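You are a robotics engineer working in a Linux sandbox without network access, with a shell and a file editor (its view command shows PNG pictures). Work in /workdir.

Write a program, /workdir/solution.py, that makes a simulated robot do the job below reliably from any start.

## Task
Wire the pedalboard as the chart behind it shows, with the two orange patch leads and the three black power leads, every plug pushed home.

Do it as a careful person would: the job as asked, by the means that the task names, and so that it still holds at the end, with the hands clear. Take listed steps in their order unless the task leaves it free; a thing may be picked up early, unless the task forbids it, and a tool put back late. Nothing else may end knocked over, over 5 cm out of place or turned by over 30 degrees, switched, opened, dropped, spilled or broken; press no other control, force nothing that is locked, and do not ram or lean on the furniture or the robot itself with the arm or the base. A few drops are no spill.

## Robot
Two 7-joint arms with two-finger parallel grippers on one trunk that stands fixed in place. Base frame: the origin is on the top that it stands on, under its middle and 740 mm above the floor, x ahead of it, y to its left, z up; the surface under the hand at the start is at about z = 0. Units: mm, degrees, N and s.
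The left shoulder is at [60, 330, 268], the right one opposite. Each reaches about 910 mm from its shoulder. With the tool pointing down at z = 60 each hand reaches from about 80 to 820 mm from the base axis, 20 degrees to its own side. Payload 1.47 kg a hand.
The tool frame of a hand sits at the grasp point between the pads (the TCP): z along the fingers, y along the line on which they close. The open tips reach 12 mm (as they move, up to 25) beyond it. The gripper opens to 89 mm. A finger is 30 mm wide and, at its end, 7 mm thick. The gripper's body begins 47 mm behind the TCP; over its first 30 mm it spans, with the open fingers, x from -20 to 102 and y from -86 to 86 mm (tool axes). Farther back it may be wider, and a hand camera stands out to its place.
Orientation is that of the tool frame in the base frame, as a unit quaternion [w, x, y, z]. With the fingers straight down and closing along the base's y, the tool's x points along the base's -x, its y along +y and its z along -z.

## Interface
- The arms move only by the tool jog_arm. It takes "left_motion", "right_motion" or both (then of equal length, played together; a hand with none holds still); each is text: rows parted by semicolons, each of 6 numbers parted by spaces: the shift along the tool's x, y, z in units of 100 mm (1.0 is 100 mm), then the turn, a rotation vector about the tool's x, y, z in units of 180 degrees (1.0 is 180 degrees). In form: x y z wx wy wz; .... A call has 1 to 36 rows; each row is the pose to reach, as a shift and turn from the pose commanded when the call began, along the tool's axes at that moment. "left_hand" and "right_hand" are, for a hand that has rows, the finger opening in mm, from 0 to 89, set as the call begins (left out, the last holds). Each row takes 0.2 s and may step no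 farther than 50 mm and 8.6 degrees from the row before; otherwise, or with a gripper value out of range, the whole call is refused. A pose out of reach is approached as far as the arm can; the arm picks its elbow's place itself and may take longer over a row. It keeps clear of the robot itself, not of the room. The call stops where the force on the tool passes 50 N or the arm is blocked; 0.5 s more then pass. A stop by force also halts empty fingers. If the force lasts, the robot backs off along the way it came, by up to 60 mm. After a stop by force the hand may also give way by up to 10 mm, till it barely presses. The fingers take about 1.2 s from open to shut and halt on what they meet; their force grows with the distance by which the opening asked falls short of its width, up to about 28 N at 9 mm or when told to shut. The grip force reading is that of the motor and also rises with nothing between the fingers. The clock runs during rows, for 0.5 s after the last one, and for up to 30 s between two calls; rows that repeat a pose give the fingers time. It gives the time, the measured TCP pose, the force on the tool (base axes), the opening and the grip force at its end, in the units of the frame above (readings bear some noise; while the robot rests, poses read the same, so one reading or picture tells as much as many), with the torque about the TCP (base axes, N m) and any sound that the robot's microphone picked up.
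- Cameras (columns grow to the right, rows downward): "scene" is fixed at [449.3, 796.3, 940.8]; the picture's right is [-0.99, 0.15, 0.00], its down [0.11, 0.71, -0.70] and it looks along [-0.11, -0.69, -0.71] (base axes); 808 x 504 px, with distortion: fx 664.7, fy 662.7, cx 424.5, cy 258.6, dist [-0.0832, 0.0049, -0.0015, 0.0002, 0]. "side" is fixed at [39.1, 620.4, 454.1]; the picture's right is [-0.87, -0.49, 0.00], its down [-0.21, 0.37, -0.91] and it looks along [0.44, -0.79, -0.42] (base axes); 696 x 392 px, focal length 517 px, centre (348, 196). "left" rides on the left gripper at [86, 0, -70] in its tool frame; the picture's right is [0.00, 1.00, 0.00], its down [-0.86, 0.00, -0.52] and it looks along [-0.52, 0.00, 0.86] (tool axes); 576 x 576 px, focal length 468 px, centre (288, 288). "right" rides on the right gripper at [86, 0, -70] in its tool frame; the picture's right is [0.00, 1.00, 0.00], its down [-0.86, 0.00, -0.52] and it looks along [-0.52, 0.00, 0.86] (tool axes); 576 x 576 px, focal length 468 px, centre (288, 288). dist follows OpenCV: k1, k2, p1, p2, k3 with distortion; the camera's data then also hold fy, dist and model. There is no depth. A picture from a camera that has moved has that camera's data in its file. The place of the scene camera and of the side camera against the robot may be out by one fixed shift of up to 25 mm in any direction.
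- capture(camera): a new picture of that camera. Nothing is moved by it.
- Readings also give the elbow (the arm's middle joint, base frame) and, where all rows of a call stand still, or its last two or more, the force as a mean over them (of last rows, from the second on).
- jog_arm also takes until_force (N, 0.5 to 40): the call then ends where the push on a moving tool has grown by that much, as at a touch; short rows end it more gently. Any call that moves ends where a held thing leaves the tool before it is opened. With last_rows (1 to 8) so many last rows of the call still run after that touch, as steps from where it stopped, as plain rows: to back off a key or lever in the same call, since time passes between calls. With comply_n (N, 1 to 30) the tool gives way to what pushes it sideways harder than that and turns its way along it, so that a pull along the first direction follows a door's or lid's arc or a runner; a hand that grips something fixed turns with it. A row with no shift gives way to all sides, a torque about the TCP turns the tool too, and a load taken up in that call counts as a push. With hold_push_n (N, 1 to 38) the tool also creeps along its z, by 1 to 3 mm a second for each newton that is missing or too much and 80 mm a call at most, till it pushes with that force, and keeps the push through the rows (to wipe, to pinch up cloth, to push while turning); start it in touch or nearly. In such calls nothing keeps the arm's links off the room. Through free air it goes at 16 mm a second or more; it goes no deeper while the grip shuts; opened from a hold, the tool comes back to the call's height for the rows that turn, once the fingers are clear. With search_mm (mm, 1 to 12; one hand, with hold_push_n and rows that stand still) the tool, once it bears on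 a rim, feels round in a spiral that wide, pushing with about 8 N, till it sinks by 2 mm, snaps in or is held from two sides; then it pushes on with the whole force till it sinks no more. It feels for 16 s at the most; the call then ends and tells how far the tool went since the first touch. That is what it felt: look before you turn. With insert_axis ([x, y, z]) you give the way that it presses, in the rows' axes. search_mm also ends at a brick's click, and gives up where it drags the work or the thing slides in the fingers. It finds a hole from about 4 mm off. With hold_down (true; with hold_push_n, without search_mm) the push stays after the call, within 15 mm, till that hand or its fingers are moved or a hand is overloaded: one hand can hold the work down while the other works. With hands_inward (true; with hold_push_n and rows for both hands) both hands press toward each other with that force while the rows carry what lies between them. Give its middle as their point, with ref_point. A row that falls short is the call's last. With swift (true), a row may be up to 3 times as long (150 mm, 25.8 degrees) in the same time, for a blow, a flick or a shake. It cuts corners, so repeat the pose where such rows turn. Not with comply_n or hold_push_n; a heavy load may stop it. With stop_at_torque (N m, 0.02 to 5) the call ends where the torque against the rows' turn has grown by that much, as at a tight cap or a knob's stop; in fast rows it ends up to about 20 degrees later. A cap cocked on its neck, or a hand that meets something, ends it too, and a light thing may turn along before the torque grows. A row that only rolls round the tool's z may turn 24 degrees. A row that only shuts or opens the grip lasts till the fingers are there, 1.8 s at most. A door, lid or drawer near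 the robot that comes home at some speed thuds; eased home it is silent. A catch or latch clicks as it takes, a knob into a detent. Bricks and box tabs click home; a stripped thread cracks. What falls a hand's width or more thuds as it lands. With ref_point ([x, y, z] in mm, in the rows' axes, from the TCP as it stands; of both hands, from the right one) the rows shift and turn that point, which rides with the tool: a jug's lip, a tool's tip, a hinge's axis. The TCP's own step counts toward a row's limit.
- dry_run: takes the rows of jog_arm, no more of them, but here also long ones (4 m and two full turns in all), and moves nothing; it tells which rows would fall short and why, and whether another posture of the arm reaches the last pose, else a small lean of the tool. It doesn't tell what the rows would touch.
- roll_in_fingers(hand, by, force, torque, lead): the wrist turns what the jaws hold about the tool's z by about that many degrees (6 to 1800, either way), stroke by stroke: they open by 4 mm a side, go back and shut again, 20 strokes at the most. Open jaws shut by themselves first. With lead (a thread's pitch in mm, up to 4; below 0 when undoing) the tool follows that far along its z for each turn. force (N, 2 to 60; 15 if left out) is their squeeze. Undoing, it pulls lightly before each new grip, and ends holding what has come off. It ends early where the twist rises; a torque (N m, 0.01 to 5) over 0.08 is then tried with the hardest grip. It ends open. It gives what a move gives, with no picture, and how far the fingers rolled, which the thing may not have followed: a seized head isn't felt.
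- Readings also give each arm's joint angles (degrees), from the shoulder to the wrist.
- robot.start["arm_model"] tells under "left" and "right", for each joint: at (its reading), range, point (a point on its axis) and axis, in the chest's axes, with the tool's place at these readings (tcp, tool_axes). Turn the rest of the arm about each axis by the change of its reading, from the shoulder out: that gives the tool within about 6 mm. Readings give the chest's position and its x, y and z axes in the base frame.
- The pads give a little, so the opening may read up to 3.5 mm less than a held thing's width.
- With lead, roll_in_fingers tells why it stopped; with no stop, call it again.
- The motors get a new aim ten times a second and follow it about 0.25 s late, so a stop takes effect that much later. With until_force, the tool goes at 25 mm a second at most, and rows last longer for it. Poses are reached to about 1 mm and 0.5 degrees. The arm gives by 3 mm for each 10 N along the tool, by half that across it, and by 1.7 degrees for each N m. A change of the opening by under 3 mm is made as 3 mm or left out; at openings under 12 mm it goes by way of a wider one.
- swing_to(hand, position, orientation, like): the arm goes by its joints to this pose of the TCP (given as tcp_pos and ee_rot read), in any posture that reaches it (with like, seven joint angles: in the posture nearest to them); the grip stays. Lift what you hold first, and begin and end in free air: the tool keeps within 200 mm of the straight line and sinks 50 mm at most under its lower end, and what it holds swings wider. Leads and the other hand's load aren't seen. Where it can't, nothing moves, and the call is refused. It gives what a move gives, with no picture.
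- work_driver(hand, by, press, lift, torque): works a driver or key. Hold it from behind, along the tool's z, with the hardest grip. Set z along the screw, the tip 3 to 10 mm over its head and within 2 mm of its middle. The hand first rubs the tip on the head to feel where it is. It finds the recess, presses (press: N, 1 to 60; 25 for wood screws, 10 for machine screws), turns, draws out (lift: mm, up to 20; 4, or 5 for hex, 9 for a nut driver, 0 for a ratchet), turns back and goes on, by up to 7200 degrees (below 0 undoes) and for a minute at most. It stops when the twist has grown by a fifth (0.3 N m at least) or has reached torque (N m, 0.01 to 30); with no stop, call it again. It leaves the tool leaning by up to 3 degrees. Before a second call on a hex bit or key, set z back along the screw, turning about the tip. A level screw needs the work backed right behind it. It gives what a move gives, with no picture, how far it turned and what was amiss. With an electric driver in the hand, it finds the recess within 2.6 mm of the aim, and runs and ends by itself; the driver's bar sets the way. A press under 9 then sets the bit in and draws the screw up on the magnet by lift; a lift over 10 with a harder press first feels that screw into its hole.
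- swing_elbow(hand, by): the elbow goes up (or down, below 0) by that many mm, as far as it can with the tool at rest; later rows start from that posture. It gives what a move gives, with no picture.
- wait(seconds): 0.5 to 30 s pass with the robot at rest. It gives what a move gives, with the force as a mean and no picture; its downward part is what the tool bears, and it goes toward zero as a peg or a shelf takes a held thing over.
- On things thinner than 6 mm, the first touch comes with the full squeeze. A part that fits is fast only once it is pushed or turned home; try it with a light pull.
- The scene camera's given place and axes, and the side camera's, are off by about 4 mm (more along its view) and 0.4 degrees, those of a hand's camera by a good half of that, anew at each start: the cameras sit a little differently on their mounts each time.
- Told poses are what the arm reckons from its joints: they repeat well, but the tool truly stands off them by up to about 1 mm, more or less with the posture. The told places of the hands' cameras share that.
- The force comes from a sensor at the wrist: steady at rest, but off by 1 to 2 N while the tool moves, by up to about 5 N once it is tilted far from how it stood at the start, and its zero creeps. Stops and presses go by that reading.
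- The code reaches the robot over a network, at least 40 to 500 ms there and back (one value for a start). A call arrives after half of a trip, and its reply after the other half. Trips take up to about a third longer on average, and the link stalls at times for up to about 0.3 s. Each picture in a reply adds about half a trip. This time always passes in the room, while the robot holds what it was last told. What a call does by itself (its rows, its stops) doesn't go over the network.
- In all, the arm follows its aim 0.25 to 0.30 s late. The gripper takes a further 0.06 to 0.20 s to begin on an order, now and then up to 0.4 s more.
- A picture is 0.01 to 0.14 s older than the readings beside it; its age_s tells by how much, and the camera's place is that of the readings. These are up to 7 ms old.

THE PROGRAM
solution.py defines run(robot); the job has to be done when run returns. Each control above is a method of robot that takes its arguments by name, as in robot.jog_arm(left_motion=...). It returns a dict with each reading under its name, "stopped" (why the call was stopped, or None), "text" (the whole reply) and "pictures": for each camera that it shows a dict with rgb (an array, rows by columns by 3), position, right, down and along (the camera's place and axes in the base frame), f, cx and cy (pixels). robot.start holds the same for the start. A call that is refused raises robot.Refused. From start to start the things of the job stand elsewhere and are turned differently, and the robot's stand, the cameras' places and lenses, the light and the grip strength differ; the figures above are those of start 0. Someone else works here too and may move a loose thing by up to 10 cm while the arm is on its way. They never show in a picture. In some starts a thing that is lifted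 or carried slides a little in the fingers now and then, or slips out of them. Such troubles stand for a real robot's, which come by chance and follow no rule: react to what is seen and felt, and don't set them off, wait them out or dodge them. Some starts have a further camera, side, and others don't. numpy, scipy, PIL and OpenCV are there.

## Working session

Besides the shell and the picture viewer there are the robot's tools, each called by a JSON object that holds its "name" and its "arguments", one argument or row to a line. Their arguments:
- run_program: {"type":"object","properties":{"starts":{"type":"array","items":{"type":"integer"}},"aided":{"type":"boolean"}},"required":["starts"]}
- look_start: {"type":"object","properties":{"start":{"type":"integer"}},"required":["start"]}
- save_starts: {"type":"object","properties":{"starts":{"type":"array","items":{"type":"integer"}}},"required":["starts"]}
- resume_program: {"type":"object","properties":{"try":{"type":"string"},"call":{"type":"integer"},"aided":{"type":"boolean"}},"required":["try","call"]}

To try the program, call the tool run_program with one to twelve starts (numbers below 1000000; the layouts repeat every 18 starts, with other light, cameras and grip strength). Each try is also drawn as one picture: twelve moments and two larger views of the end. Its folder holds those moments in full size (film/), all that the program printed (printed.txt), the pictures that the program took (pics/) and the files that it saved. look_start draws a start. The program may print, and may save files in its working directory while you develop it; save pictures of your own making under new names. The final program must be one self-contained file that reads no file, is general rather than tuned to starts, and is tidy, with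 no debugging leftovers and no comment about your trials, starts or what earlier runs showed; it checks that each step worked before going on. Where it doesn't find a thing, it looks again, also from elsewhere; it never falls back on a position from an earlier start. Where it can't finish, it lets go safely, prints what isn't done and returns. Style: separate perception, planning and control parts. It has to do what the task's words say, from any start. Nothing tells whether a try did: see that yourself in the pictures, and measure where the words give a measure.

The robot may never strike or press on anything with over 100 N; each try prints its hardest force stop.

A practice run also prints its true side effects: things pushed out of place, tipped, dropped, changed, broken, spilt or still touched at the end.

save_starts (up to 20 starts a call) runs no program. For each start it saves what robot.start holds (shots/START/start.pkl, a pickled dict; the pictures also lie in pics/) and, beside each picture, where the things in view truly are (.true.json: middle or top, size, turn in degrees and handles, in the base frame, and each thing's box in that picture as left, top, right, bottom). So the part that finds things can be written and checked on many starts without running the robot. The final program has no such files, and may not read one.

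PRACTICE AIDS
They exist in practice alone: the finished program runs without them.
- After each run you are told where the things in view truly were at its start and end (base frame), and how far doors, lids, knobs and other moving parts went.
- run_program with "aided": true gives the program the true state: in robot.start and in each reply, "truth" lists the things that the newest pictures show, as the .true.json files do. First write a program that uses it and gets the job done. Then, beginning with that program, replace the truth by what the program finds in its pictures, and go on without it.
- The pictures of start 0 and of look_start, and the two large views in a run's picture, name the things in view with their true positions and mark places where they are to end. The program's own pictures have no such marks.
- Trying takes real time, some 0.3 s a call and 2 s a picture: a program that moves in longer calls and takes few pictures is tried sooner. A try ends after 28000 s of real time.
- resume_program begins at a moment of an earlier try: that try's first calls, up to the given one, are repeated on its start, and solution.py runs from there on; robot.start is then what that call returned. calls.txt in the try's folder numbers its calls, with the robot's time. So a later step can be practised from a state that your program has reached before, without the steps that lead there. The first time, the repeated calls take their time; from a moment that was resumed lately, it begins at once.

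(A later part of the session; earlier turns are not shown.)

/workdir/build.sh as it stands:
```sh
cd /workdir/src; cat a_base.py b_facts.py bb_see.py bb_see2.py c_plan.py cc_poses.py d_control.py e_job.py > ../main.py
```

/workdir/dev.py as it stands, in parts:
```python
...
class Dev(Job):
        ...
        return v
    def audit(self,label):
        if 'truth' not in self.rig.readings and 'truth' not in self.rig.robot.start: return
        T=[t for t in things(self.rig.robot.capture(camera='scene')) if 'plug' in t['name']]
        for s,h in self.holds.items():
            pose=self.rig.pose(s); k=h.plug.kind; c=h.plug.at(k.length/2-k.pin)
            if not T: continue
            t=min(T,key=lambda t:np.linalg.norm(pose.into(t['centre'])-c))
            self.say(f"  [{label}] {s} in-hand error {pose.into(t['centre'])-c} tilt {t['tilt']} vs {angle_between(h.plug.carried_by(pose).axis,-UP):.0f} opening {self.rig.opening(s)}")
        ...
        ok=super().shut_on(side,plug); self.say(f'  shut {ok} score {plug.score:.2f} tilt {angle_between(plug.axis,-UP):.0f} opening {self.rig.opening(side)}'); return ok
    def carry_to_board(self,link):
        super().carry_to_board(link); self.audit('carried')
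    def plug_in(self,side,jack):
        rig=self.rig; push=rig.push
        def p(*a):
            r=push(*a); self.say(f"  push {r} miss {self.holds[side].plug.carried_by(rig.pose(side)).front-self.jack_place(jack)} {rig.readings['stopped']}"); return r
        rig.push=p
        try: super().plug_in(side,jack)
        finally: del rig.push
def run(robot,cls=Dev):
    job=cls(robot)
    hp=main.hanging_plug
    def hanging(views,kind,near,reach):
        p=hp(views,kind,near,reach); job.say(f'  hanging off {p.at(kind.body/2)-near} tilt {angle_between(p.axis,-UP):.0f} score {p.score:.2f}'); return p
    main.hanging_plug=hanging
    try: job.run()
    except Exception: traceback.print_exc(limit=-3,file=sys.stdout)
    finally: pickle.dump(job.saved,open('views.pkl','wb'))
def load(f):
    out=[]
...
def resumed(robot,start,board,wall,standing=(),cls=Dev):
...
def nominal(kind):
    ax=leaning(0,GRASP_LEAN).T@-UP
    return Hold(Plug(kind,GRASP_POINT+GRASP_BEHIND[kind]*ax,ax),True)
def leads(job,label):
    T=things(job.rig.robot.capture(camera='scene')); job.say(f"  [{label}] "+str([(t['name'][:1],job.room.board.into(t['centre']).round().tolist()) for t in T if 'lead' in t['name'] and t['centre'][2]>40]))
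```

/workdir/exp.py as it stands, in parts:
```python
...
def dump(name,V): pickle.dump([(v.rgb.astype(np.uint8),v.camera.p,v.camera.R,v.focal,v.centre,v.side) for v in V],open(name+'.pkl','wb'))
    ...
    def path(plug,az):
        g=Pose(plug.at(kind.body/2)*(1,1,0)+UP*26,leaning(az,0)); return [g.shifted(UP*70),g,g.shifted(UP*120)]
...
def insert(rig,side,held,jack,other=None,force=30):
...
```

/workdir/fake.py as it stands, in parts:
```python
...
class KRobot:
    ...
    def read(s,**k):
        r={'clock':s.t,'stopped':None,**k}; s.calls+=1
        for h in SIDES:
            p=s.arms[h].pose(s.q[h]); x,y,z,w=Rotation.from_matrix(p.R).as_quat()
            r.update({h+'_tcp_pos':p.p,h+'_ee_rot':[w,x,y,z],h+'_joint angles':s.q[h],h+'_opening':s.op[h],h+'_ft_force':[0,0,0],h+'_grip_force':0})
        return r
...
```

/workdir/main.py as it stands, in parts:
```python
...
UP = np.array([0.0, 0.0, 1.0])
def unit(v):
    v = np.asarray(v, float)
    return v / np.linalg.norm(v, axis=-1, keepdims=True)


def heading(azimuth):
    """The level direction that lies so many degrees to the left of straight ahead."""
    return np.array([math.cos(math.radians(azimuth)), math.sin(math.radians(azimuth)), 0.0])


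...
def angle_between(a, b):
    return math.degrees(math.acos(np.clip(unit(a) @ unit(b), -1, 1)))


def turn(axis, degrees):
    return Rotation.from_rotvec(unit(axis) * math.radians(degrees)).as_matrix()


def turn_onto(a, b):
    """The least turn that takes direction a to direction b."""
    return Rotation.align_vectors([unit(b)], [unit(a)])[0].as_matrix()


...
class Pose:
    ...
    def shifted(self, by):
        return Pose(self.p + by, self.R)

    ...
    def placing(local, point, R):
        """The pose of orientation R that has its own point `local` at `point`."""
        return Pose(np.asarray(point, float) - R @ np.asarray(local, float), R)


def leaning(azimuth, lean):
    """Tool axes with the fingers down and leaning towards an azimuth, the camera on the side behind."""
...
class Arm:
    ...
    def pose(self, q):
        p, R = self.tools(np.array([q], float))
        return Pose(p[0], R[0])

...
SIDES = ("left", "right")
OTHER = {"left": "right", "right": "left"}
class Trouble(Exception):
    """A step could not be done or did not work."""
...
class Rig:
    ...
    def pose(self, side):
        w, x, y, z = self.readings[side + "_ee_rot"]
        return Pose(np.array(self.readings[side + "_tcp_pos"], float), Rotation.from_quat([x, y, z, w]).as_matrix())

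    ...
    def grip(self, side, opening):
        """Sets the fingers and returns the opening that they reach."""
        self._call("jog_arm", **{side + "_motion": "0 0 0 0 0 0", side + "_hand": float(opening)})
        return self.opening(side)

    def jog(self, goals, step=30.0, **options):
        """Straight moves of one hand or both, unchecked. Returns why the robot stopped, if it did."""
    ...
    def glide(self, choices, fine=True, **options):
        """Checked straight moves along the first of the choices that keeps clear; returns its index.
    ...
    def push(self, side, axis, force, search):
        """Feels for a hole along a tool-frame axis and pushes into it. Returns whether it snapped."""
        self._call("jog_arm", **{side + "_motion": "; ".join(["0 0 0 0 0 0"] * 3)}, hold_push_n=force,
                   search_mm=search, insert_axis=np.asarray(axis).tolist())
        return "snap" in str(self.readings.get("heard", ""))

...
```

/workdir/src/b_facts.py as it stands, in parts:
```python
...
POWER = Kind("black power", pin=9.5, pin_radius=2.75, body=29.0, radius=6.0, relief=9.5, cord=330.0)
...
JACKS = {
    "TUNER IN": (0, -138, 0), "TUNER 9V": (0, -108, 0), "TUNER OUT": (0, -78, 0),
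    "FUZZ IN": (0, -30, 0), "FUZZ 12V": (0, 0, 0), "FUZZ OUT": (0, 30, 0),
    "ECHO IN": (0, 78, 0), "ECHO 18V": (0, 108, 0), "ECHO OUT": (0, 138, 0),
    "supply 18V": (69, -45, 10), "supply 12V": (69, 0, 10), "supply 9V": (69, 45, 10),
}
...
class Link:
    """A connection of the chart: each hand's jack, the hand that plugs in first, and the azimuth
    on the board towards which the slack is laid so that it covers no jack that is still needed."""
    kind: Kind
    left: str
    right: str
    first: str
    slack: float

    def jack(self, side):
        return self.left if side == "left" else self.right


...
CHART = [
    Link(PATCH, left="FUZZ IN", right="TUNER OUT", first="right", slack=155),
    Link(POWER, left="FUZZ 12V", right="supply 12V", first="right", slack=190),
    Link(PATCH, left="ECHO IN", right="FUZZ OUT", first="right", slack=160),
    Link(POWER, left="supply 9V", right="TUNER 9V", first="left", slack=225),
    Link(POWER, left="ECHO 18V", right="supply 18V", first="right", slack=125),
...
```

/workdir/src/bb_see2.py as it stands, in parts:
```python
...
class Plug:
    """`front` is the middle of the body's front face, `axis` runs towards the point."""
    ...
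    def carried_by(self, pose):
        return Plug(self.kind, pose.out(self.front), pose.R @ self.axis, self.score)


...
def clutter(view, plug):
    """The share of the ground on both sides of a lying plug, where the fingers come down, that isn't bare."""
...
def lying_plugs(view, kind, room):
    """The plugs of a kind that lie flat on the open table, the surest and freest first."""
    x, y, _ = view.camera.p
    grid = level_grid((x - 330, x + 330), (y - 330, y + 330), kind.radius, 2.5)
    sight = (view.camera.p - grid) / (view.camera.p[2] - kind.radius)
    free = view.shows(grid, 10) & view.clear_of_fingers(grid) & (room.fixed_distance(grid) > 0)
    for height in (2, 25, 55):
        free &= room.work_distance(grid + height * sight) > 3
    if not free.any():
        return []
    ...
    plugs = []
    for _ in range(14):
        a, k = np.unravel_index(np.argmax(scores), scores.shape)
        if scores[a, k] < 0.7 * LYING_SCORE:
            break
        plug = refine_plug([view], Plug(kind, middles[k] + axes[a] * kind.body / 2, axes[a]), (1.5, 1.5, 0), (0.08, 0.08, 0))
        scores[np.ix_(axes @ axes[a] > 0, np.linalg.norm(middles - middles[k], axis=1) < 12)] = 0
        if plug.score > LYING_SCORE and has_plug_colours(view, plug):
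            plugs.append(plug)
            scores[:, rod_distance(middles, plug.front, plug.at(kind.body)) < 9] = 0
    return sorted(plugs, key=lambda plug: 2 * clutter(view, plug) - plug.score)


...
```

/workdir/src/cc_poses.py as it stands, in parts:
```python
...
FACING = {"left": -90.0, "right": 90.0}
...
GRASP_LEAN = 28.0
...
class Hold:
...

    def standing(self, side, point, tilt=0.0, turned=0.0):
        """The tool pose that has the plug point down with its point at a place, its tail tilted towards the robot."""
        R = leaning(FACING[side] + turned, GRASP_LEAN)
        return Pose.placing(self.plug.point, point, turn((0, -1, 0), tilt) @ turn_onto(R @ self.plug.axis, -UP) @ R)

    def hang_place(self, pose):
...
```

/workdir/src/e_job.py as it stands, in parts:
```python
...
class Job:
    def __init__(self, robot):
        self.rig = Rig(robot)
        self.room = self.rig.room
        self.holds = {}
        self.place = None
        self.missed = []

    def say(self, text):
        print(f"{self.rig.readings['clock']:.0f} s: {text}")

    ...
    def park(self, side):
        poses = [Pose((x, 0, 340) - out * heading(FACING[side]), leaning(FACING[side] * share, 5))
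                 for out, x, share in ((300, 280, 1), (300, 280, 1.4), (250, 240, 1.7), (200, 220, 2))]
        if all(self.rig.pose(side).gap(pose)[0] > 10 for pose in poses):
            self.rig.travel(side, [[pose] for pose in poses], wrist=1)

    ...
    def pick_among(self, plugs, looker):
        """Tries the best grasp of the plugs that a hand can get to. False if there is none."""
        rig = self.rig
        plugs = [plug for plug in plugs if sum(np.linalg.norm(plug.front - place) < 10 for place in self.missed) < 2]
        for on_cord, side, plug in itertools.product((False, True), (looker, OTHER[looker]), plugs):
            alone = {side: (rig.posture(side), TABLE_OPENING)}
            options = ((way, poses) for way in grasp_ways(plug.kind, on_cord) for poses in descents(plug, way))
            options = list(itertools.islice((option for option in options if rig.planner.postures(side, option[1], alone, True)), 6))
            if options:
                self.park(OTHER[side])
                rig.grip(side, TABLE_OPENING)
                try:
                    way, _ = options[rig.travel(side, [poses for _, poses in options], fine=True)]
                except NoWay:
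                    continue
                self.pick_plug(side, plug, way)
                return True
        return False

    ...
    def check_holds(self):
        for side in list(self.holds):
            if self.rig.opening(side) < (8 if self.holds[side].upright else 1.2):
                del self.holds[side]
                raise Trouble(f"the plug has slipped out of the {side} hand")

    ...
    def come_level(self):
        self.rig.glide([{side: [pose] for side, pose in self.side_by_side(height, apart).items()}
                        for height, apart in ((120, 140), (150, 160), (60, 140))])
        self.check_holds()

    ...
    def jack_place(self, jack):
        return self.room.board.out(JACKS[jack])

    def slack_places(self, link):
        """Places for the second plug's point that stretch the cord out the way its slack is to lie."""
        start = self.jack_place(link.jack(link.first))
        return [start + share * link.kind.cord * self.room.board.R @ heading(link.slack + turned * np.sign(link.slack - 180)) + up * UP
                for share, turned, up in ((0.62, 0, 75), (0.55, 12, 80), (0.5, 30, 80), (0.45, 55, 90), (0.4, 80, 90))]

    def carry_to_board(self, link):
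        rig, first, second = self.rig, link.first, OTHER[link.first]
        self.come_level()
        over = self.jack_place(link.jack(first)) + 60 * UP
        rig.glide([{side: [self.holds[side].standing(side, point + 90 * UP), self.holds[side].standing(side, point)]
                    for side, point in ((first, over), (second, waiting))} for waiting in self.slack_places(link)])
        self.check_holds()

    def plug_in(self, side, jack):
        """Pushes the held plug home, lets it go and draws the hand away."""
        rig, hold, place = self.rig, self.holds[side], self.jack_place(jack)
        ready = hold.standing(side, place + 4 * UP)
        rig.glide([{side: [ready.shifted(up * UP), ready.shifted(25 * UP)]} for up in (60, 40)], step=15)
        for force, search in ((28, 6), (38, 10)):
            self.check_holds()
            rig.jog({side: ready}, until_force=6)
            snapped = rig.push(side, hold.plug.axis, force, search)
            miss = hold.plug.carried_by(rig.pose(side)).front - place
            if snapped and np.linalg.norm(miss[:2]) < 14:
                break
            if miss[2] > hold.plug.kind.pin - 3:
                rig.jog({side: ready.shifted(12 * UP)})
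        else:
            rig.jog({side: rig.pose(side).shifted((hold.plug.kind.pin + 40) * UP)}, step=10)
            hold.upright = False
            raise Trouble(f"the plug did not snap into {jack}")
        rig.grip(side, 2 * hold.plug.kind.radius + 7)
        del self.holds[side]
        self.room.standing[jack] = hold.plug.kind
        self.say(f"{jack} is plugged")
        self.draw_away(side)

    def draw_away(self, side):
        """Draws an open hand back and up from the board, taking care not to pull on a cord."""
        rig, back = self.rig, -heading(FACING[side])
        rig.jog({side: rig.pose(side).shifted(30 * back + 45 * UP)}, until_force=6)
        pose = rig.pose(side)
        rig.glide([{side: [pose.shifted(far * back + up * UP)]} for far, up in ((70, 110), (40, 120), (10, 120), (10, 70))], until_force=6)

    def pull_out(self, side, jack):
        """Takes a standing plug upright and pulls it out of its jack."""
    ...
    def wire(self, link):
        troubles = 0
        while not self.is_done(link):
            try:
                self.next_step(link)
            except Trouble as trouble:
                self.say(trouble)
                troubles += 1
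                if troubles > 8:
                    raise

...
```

View /workdir/tmp/a.png

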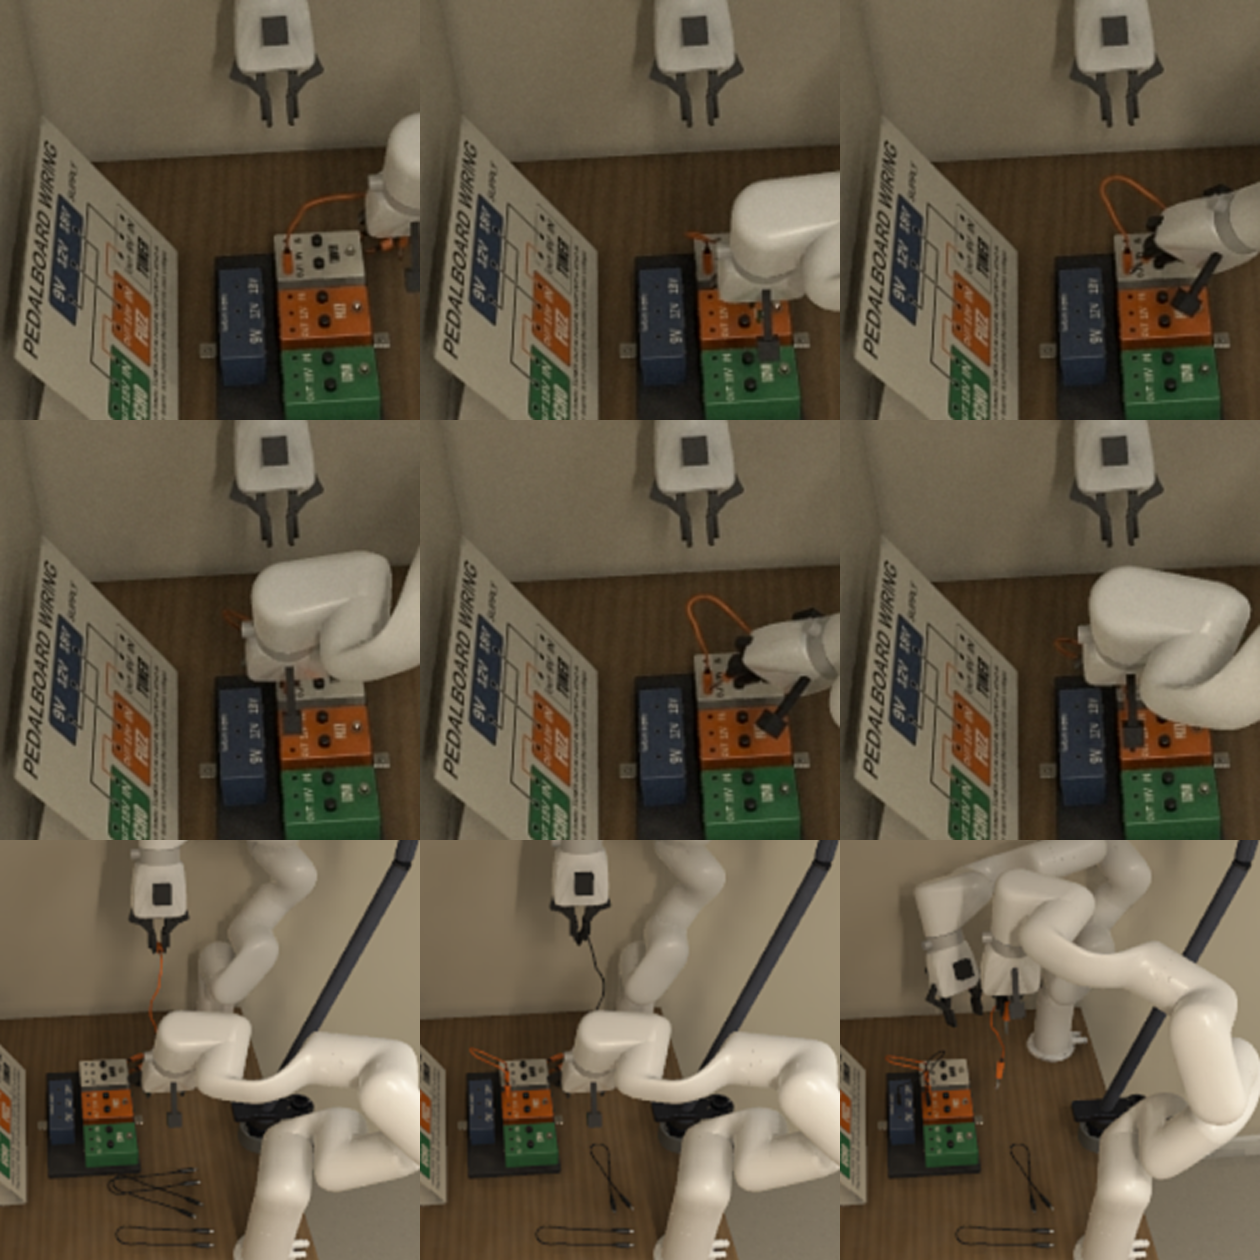

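```bash
cd /workdir && python3 - <<'E'
s=open('src/cc_poses.py').read()
s=s.replace('''    def standing(self, side, point, tilt=0.0, turned=0.0):
        """The tool pose that has the plug point down with its point at a place, its tail tilted towards the robot."""
        R = leaning(FACING[side] + turned, GRASP_LEAN)
        return Pose.placing(self.plug.point, point, turn((0, -1, 0), tilt) @ turn_onto(R @ self.plug.axis, -UP) @ R)
''','''    def standing(self, side, point):
        """The tool pose that has the plug point down with its point at a place."""
        R = leaning(FACING[side], GRASP_LEAN)
        return Pose.placing(self.plug.point, point, turn_onto(R @ self.plug.axis, -UP) @ R)
''')
s=s.rstrip('\n')+'''


def pick_order(plugs, side):
    """The lying plugs in the order in which a hand should try them.

    A cord keeps the bend that it lay in. Which of its plugs is lifted therefore decides whether its
    loop later leans over the jacks of the supply or, as it should, towards the robot.
    """
    def merit(plug):
        aside = 36 * np.cross(UP, plug.axis) * np.sign(FACING[side])
        return plug.score + 0.2 * any(np.linalg.norm(other.front - plug.front - aside) < 12
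                                      and angle_between(other.axis, plug.axis) < 15 for other in plugs)

    return sorted(plugs, key=merit, reverse=True)


def slide_starts(jack, standing):
    """Offsets on the board from which a plug may slide up to a jack, the best first.

    Coming in low from outside pushes the loops of other cords aside, not down under the plug.
    """
    x, y, _ = JACKS[jack]
    outward = np.sign(y)
    blocked = any(JACKS[other][0] == x and 0 < outward * (JACKS[other][1] - y) < 90 for other in standing)
    outside = np.array([0, 0 if blocked else 55 * outward, 0])
    return [outside, outside + (-12, 0, 0), np.array([14.0, 0, 0])]

'''
open('src/cc_poses.py','w').write(s)

s=open('src/bb_see2.py').read()
s=s.replace('''            plugs.append(plug)
''','''            plugs.append(Plug(kind, plug.front, plug.axis, plug.score - 2 * clutter(view, plug)))
''').replace('''    return sorted(plugs, key=lambda plug: 2 * clutter(view, plug) - plug.score)
''','''    return plugs
''').replace('''that lie flat on the open table, the surest and freest first.''','''that lie flat on the open table, scored by how sure and how free they are.''')
open('src/bb_see2.py','w').write(s)

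s=open('src/b_facts.py').read()
s=s.replace('''    """A connection of the chart: each hand's jack, the hand that plugs in first, and the azimuth
    on the board towards which the slack is laid so that it covers no jack that is still needed."""''','''    """A connection of the chart: each hand's jack, and the hand that plugs in first."""''').replace("    slack: float\n","")
import re
s=re.sub(r', slack=\d+','',s)
open('src/b_facts.py','w').write(s)

s=open('src/e_job.py').read()
s=s.replace('''        for on_cord, side, plug in itertools.product((False, True), (looker, OTHER[looker]), plugs):
''','''        for on_cord, side, plug in ((on_cord, side, plug) for on_cord in (False, True) for side in (looker, OTHER[looker])
                                    for plug in pick_order(plugs, side)):
''')
a=s.index('    def slack_places'); b=s.index('    def draw_away')
s=s[:a]+'''    def carry_to_board(self, link):
        """Brings the first plug over the board, with the second waiting beside it and higher up."""
        rig, first, second = self.rig, link.first, OTHER[link.first]
        self.come_level()
        place = self.jack_place(link.jack(first))
        over = place + self.room.board.R @ slide_starts(link.jack(first), self.room.standing)[0] / 2
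        waiting = [place + far * heading(FACING[first] * (1 + turned / 90)) + 0.33 * link.kind.cord * UP
                   for far, turned in ((125, 20), (125, 45), (140, 20), (140, 45), (140, 70))]
        rig.glide([{side: [self.holds[side].standing(side, point * (1, 1, 0) + 240 * UP), self.holds[side].standing(side, point)]
                    for side, point in ((first, over + 125 * UP), (second, point))} for point in waiting])
        self.check_holds()

    def slide_up(self, side, place, offset, thorough):
        """Brings the held plug's point down beside a jack and along the top to just over it."""
        rig, hold = self.rig, self.holds[side]
        start = hold.standing(side, place + offset + (2 if thorough else 4) * UP)
        height = max(rig.pose(side).p[2] - start.p[2], 90)
        rig.glide([{side: [start.shifted(up * UP), start.shifted(22 * UP)]} for up in (max(height, 120), height, 50)], step=20)
        self.check_holds()
        if rig.jog({side: start}, until_force=6):
            rig.jog({side: rig.pose(side).shifted(3 * UP)})
        if offset.any():
            low = rig.pose(side).p[2] - start.p[2]
            for shift in ([-offset - 9 * unit(offset)] if thorough else []) + [-offset]:
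                rig.jog({side: start.shifted(shift + max(low, 0) * UP)}, until_force=6)

    def push_home(self, side, place):
        """Pushes the held plug into the jack under it. Returns whether it snapped home."""
        rig, hold = self.rig, self.holds[side]
        for force, search in ((32, 6), (38, 9)):
            snapped = rig.push(side, hold.plug.axis, force, search)
            miss = hold.plug.carried_by(rig.pose(side)).front - place
            if snapped and np.linalg.norm(miss[:2]) < 14:
                return True
            if miss[2] > hold.plug.kind.pin - 3:
                rig.jog({side: rig.pose(side).shifted(6 * UP)})
                rig.jog({side: hold.standing(side, place + 3 * UP)}, until_force=6)
        rig.jog({side: rig.pose(side).shifted((hold.plug.kind.pin + 25) * UP)}, step=8)
        return False

    def plug_in(self, side, jack):
        """Plugs the held plug in, lets it go and draws the hand away."""
        rig, hold, place = self.rig, self.holds[side], self.jack_place(jack)
        for attempt, offset in enumerate(slide_starts(jack, self.room.standing)):
            self.slide_up(side, place, self.room.board.R @ offset, thorough=attempt > 0)
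            if self.push_home(side, place):
                break
        else:
            hold.upright = False
            raise Trouble(f"the plug did not snap into {jack}")
        rig.grip(side, 2 * hold.plug.kind.radius + 7)
        del self.holds[side]
        self.room.standing[jack] = hold.plug.kind
        self.say(f"{jack} is plugged")
        self.draw_away(side)

'''+s[b:]
open('src/e_job.py','w').write(s)
E
sh build.sh; python3 fake.py 2,5,11; cat > solution.py <<'E'
import sys; sys.path.insert(0,'/workdir')
from dev import *
def run(robot):
    job=resumed(robot,2,(397.8,-80.4,64,0.15),-486,['TUNER OUT','FUZZ IN','supply 12V','FUZZ 12V','FUZZ OUT','ECHO IN']); rig=job.rig
    rig.mounts={'left':np.array([0.45,2.47,-4.65,0.13,-0.05,0.07]),'right':np.array([2.12,1.76,-2.56,-0.02,0.09,-0.1])}
    for s in SIDES: job.holds[s]=nominal(POWER)
    rig.jog({'left':rig.pose('left').shifted(90*UP)},step=10); leads(job,'start')
    job.plug_in('left','supply 9V'); leads(job,'in')
    for link in CHART[3:]: job.wire(link); leads(job,'done')
    for s in SIDES: job.park(s)
E
```

```text
2 ok 10 t 519 calls 310 swings 103 pics 66 cpu 10 []
5 ok 10 t 504 calls 302 swings 95 pics 66 cpu 10 []
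11 ok 10 t 501 calls 299 swings 92 pics 66 cpu 10 []
```

{"name": "resume_program", "arguments": {
  "try": "013_start2",
  "call": 314,
  "aided": true
}}

```text
start 2: the program ran to its end; ended at 857 s after 103 calls; force stops 0; side effects: none; picture: runs/016_start2/film.png
truly, at the start (base frame, mm): orange patch lead middle [339.0, -262.0, 4.0]; orange patch plug middle [237.0, -267.0, 7.0], turned -64.0 degrees; orange patch plug middle [253.0, -299.0, 7.0], turned -64.0 degrees; orange patch lead middle [508.0, -425.0, 3.0]; orange patch plug middle [427.0, -365.0, 7.0], turned -116.0 degrees; orange patch plug middle [411.0, -397.0, 7.0], turned -116.0 degrees; black power lead middle [289.0, 114.0, 3.0]; black power plug middle [183.0, 125.0, 6.0], turned -86.0 degrees; black power plug middle [185.0, 89.0, 6.0], turned -86.0 degrees; black power lead middle [285.0, 139.0, 5.0]; black power plug middle [204.0, 206.0, 6.0], turned -123.0 degrees; black power plug middle [184.0, 175.0, 6.0], turned -123.0 degrees; black power lead middle [282.0, 256.0, 3.0]; black power plug middle [180.0, 289.0, 6.0], turned -98.0 degrees; black power plug middle [175.0, 253.0, 6.0], turned -98.0 degrees; wiring chart middle [648.0, -60.0, 133.0], turned -89.0 degrees
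truly, at the end (base frame, mm): orange patch lead middle [430.0, -40.0, 113.0]; orange patch plug middle [398.0, -2.0, 72.0], turned -173.0 degrees; orange patch plug middle [398.0, -50.0, 72.0], turned 27.0 degrees; orange patch lead middle [436.0, -120.0, 123.0]; orange patch plug middle [398.0, -110.0, 72.0], turned -148.0 degrees; orange patch plug middle [398.0, -158.0, 72.0], turned 24.0 degrees; black power lead middle [408.0, -126.0, 123.0]; black power plug middle [467.0, -80.0, 88.0], turned 32.0 degrees; black power plug middle [398.0, -80.0, 78.0], turned -119.0 degrees; black power lead middle [391.0, -100.0, 109.0]; black power plug middle [467.0, -35.0, 88.0], turned 64.0 degrees; black power plug middle [398.0, -189.0, 78.0], turned -148.0 degrees; black power lead middle [395.0, -58.0, 111.0]; black power plug middle [467.0, -125.0, 89.0], turned 34.0 degrees; black power plug middle [398.0, 28.0, 78.0], turned -89.0 degrees; white shipping box lid flap middle [370.0, 367.0, 2.0], turned to 0.0 degrees (shut 90.0, open 0.0)
truly, parts that move: white shipping box lid flap turns from 90 (shut) to 0 (open) degrees: 0 at the start, 0 to 0 on the way, 0 at the end; white shipping box right lid wing turns from 90 (shut) to 0 (open) degrees: 0 at the start, 0 to 0 on the way, 0 at the end
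607 s:   [start] [('o', [35.0, 52.0, 52.0]), ('o', [42.0, -64.0, 69.0]), ('b', [12.0, -47.0, 68.0]), ('b', [-28.0, -9.0, 130.0])]
629 s:   push True miss [ 0.6  1.  -1. ] stopped in row 3 (left hand): it sank and bears again, or is held from two sides; the commanded pose is now the measured one
630 s: supply 9V is plugged
639 s:   [in] [('o', [32.0, 40.0, 50.0]), ('o', [42.0, -64.0, 69.0]), ('b', [12.0, -47.0, 68.0]), ('b', [-31.0, -16.0, 90.0])]
668 s:   push True miss [-0.  -0.9 -2.5] stopped in row 3 (right hand): it sank and bears again, or is held from two sides; the commanded pose is now the measured one
669 s: TUNER 9V is plugged
681 s:   [done] [('o', [32.0, 40.0, 50.0]), ('o', [42.0, -64.0, 67.0]), ('b', [11.0, -44.0, 62.0]), ('b', [-8.0, -19.0, 49.0])]
705 s: the left hand has a black power lead
747 s:   shut True score 0.76 tilt 4 opening 11.7
747 s: the right hand has a plug upright
781 s:   shut True score 0.74 tilt 30 opening 11.7
781 s: the left hand has a plug upright
788 s:   [carried] right in-hand error [-0.4  0.5  1.8] tilt 0 vs 0 opening 11.7
788 s:   [carried] left in-hand error [-1.1 -0.6  0.4] tilt 2 vs 0 opening 11.7
813 s:   push False miss [0.  2.2 3.9] None
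821 s:   push True miss [ 0.4  0.5 -5.2] stopped in row 3 (right hand): it sank and bears again, or is held from two sides; the commanded pose is now the measured one
823 s: supply 18V is plugged
844 s:   push True miss [ 0.2 -1.  -3.5] stopped in row 3 (left hand): it sank and bears again, or is held from two sides; the commanded pose is now the measured one
845 s: ECHO 18V is plugged
854 s:   [done] [('o', [32.0, 40.0, 49.0]), ('o', [38.0, -40.0, 59.0]), ('b', [10.0, -46.0, 59.0]), ('b', [-7.0, -20.0, 45.0]), ('b', [-3.0, 22.0, 47.0])]
```

```bash
cd /workdir && cat runs/016_start2/printed.txt | cut -c1-200
```

```text
607 s:   [start] [('o', [35.0, 52.0, 52.0]), ('o', [42.0, -64.0, 69.0]), ('b', [12.0, -47.0, 68.0]), ('b', [-28.0, -9.0, 130.0])]
629 s:   push True miss [ 0.6  1.  -1. ] stopped in row 3 (left hand): it sank and bears again, or is held from two sides; the commanded pose is now the measured one
630 s: supply 9V is plugged
639 s:   [in] [('o', [32.0, 40.0, 50.0]), ('o', [42.0, -64.0, 69.0]), ('b', [12.0, -47.0, 68.0]), ('b', [-31.0, -16.0, 90.0])]
668 s:   push True miss [-0.  -0.9 -2.5] stopped in row 3 (right hand): it sank and bears again, or is held from two sides; the commanded pose is now the measured one
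669 s: TUNER 9V is plugged
681 s:   [done] [('o', [32.0, 40.0, 50.0]), ('o', [42.0, -64.0, 67.0]), ('b', [11.0, -44.0, 62.0]), ('b', [-8.0, -19.0, 49.0])]
705 s: the left hand has a black power lead
747 s:   shut True score 0.76 tilt 4 opening 11.7
747 s: the right hand has a plug upright
781 s:   shut True score 0.74 tilt 30 opening 11.7
781 s: the left hand has a plug upright
788 s:   [carried] right in-hand error [-0.4  0.5  1.8] tilt 0 vs 0 opening 11.7
788 s:   [carried] left in-hand error [-1.1 -0.6  0.4] tilt 2 vs 0 opening 11.7
813 s:   push False miss [0.  2.2 3.9] None
821 s:   push True miss [ 0.4  0.5 -5.2] stopped in row 3 (right hand): it sank and bears again, or is held from two sides; the commanded pose is now the measured one
823 s: supply 18V is plugged
844 s:   push True miss [ 0.2 -1.  -3.5] stopped in row 3 (left hand): it sank and bears again, or is held from two sides; the commanded pose is now the measured one
845 s: ECHO 18V is plugged
854 s:   [done] [('o', [32.0, 40.0, 49.0]), ('o', [38.0, -40.0, 59.0]), ('b', [10.0, -46.0, 59.0]), ('b', [-7.0, -20.0, 45.0]), ('b', [-3.0, 22.0, 47.0])]
```

```bash
cd /workdir && python3 - <<'E'
s=open('dev.py').read()
s=s.replace('''    def carry_to_board(self,link):
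        super().carry_to_board(link); self.audit('carried')
''','''    def __init__(self,robot):
        super().__init__(robot); rig=self.rig; call=rig._call; rig.n=0
        def logged(name,**k):
            r=call(name,**k); rig.n+=1; heard=rig.readings.get('heard')
            if 'insert_axis' not in k and (r or heard): self.say(f"    {sys._getframe(2).f_code.co_name}/{sys._getframe(3).f_code.co_name}: {str(r)[:90]} heard {heard}")
            return r
        rig._call=logged
    def hang(self,side):
        super().hang(side)
        if not self.holds[side].upright: self.audit('hung')
    def slide_up(self,*a,**k):
        super().slide_up(*a,**k); self.audit('over',a[0])
''').replace("def audit(self,label):","def audit(self,label,only=None):").replace("            if not T: continue\n","            if not T or only not in (None,s): continue\n").replace("{rig.readings['stopped']}\"); return r","{str(rig.readings['stopped'])[30:70]}\"); return r")
s=s.replace("        try: super().plug_in(side,jack)\n","        try: super().plug_in(side,jack); (len(self.holds) or 'truth' not in rig.robot.start or leads(self,'done'))\n")
s=s.replace("    finally: pickle.dump(job.saved","    finally:\n        pickle.dump(job.saved").replace("open('views.pkl','wb'))\n","open('views.pkl','wb')); print('\\n'*0+'.'*3000)\n")
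open('dev.py','w').write(s)
s=open('src/e_job.py').read()
s=s.replace("if troubles > 8:","if troubles > 5:")
open('src/e_job.py','w').write(s)
E
sh build.sh; cat > solution.py <<'E'
import sys; sys.path.insert(0,'/workdir')
from dev import run
E
sed -i "s/; print('\\\\n'\*0+'.'\*3000)//" dev.py; grep -n "views.pkl" dev.py; python3 -c "import dev"
```

```text
53:        pickle.dump(job.saved,open('views.pkl','wb'))
```

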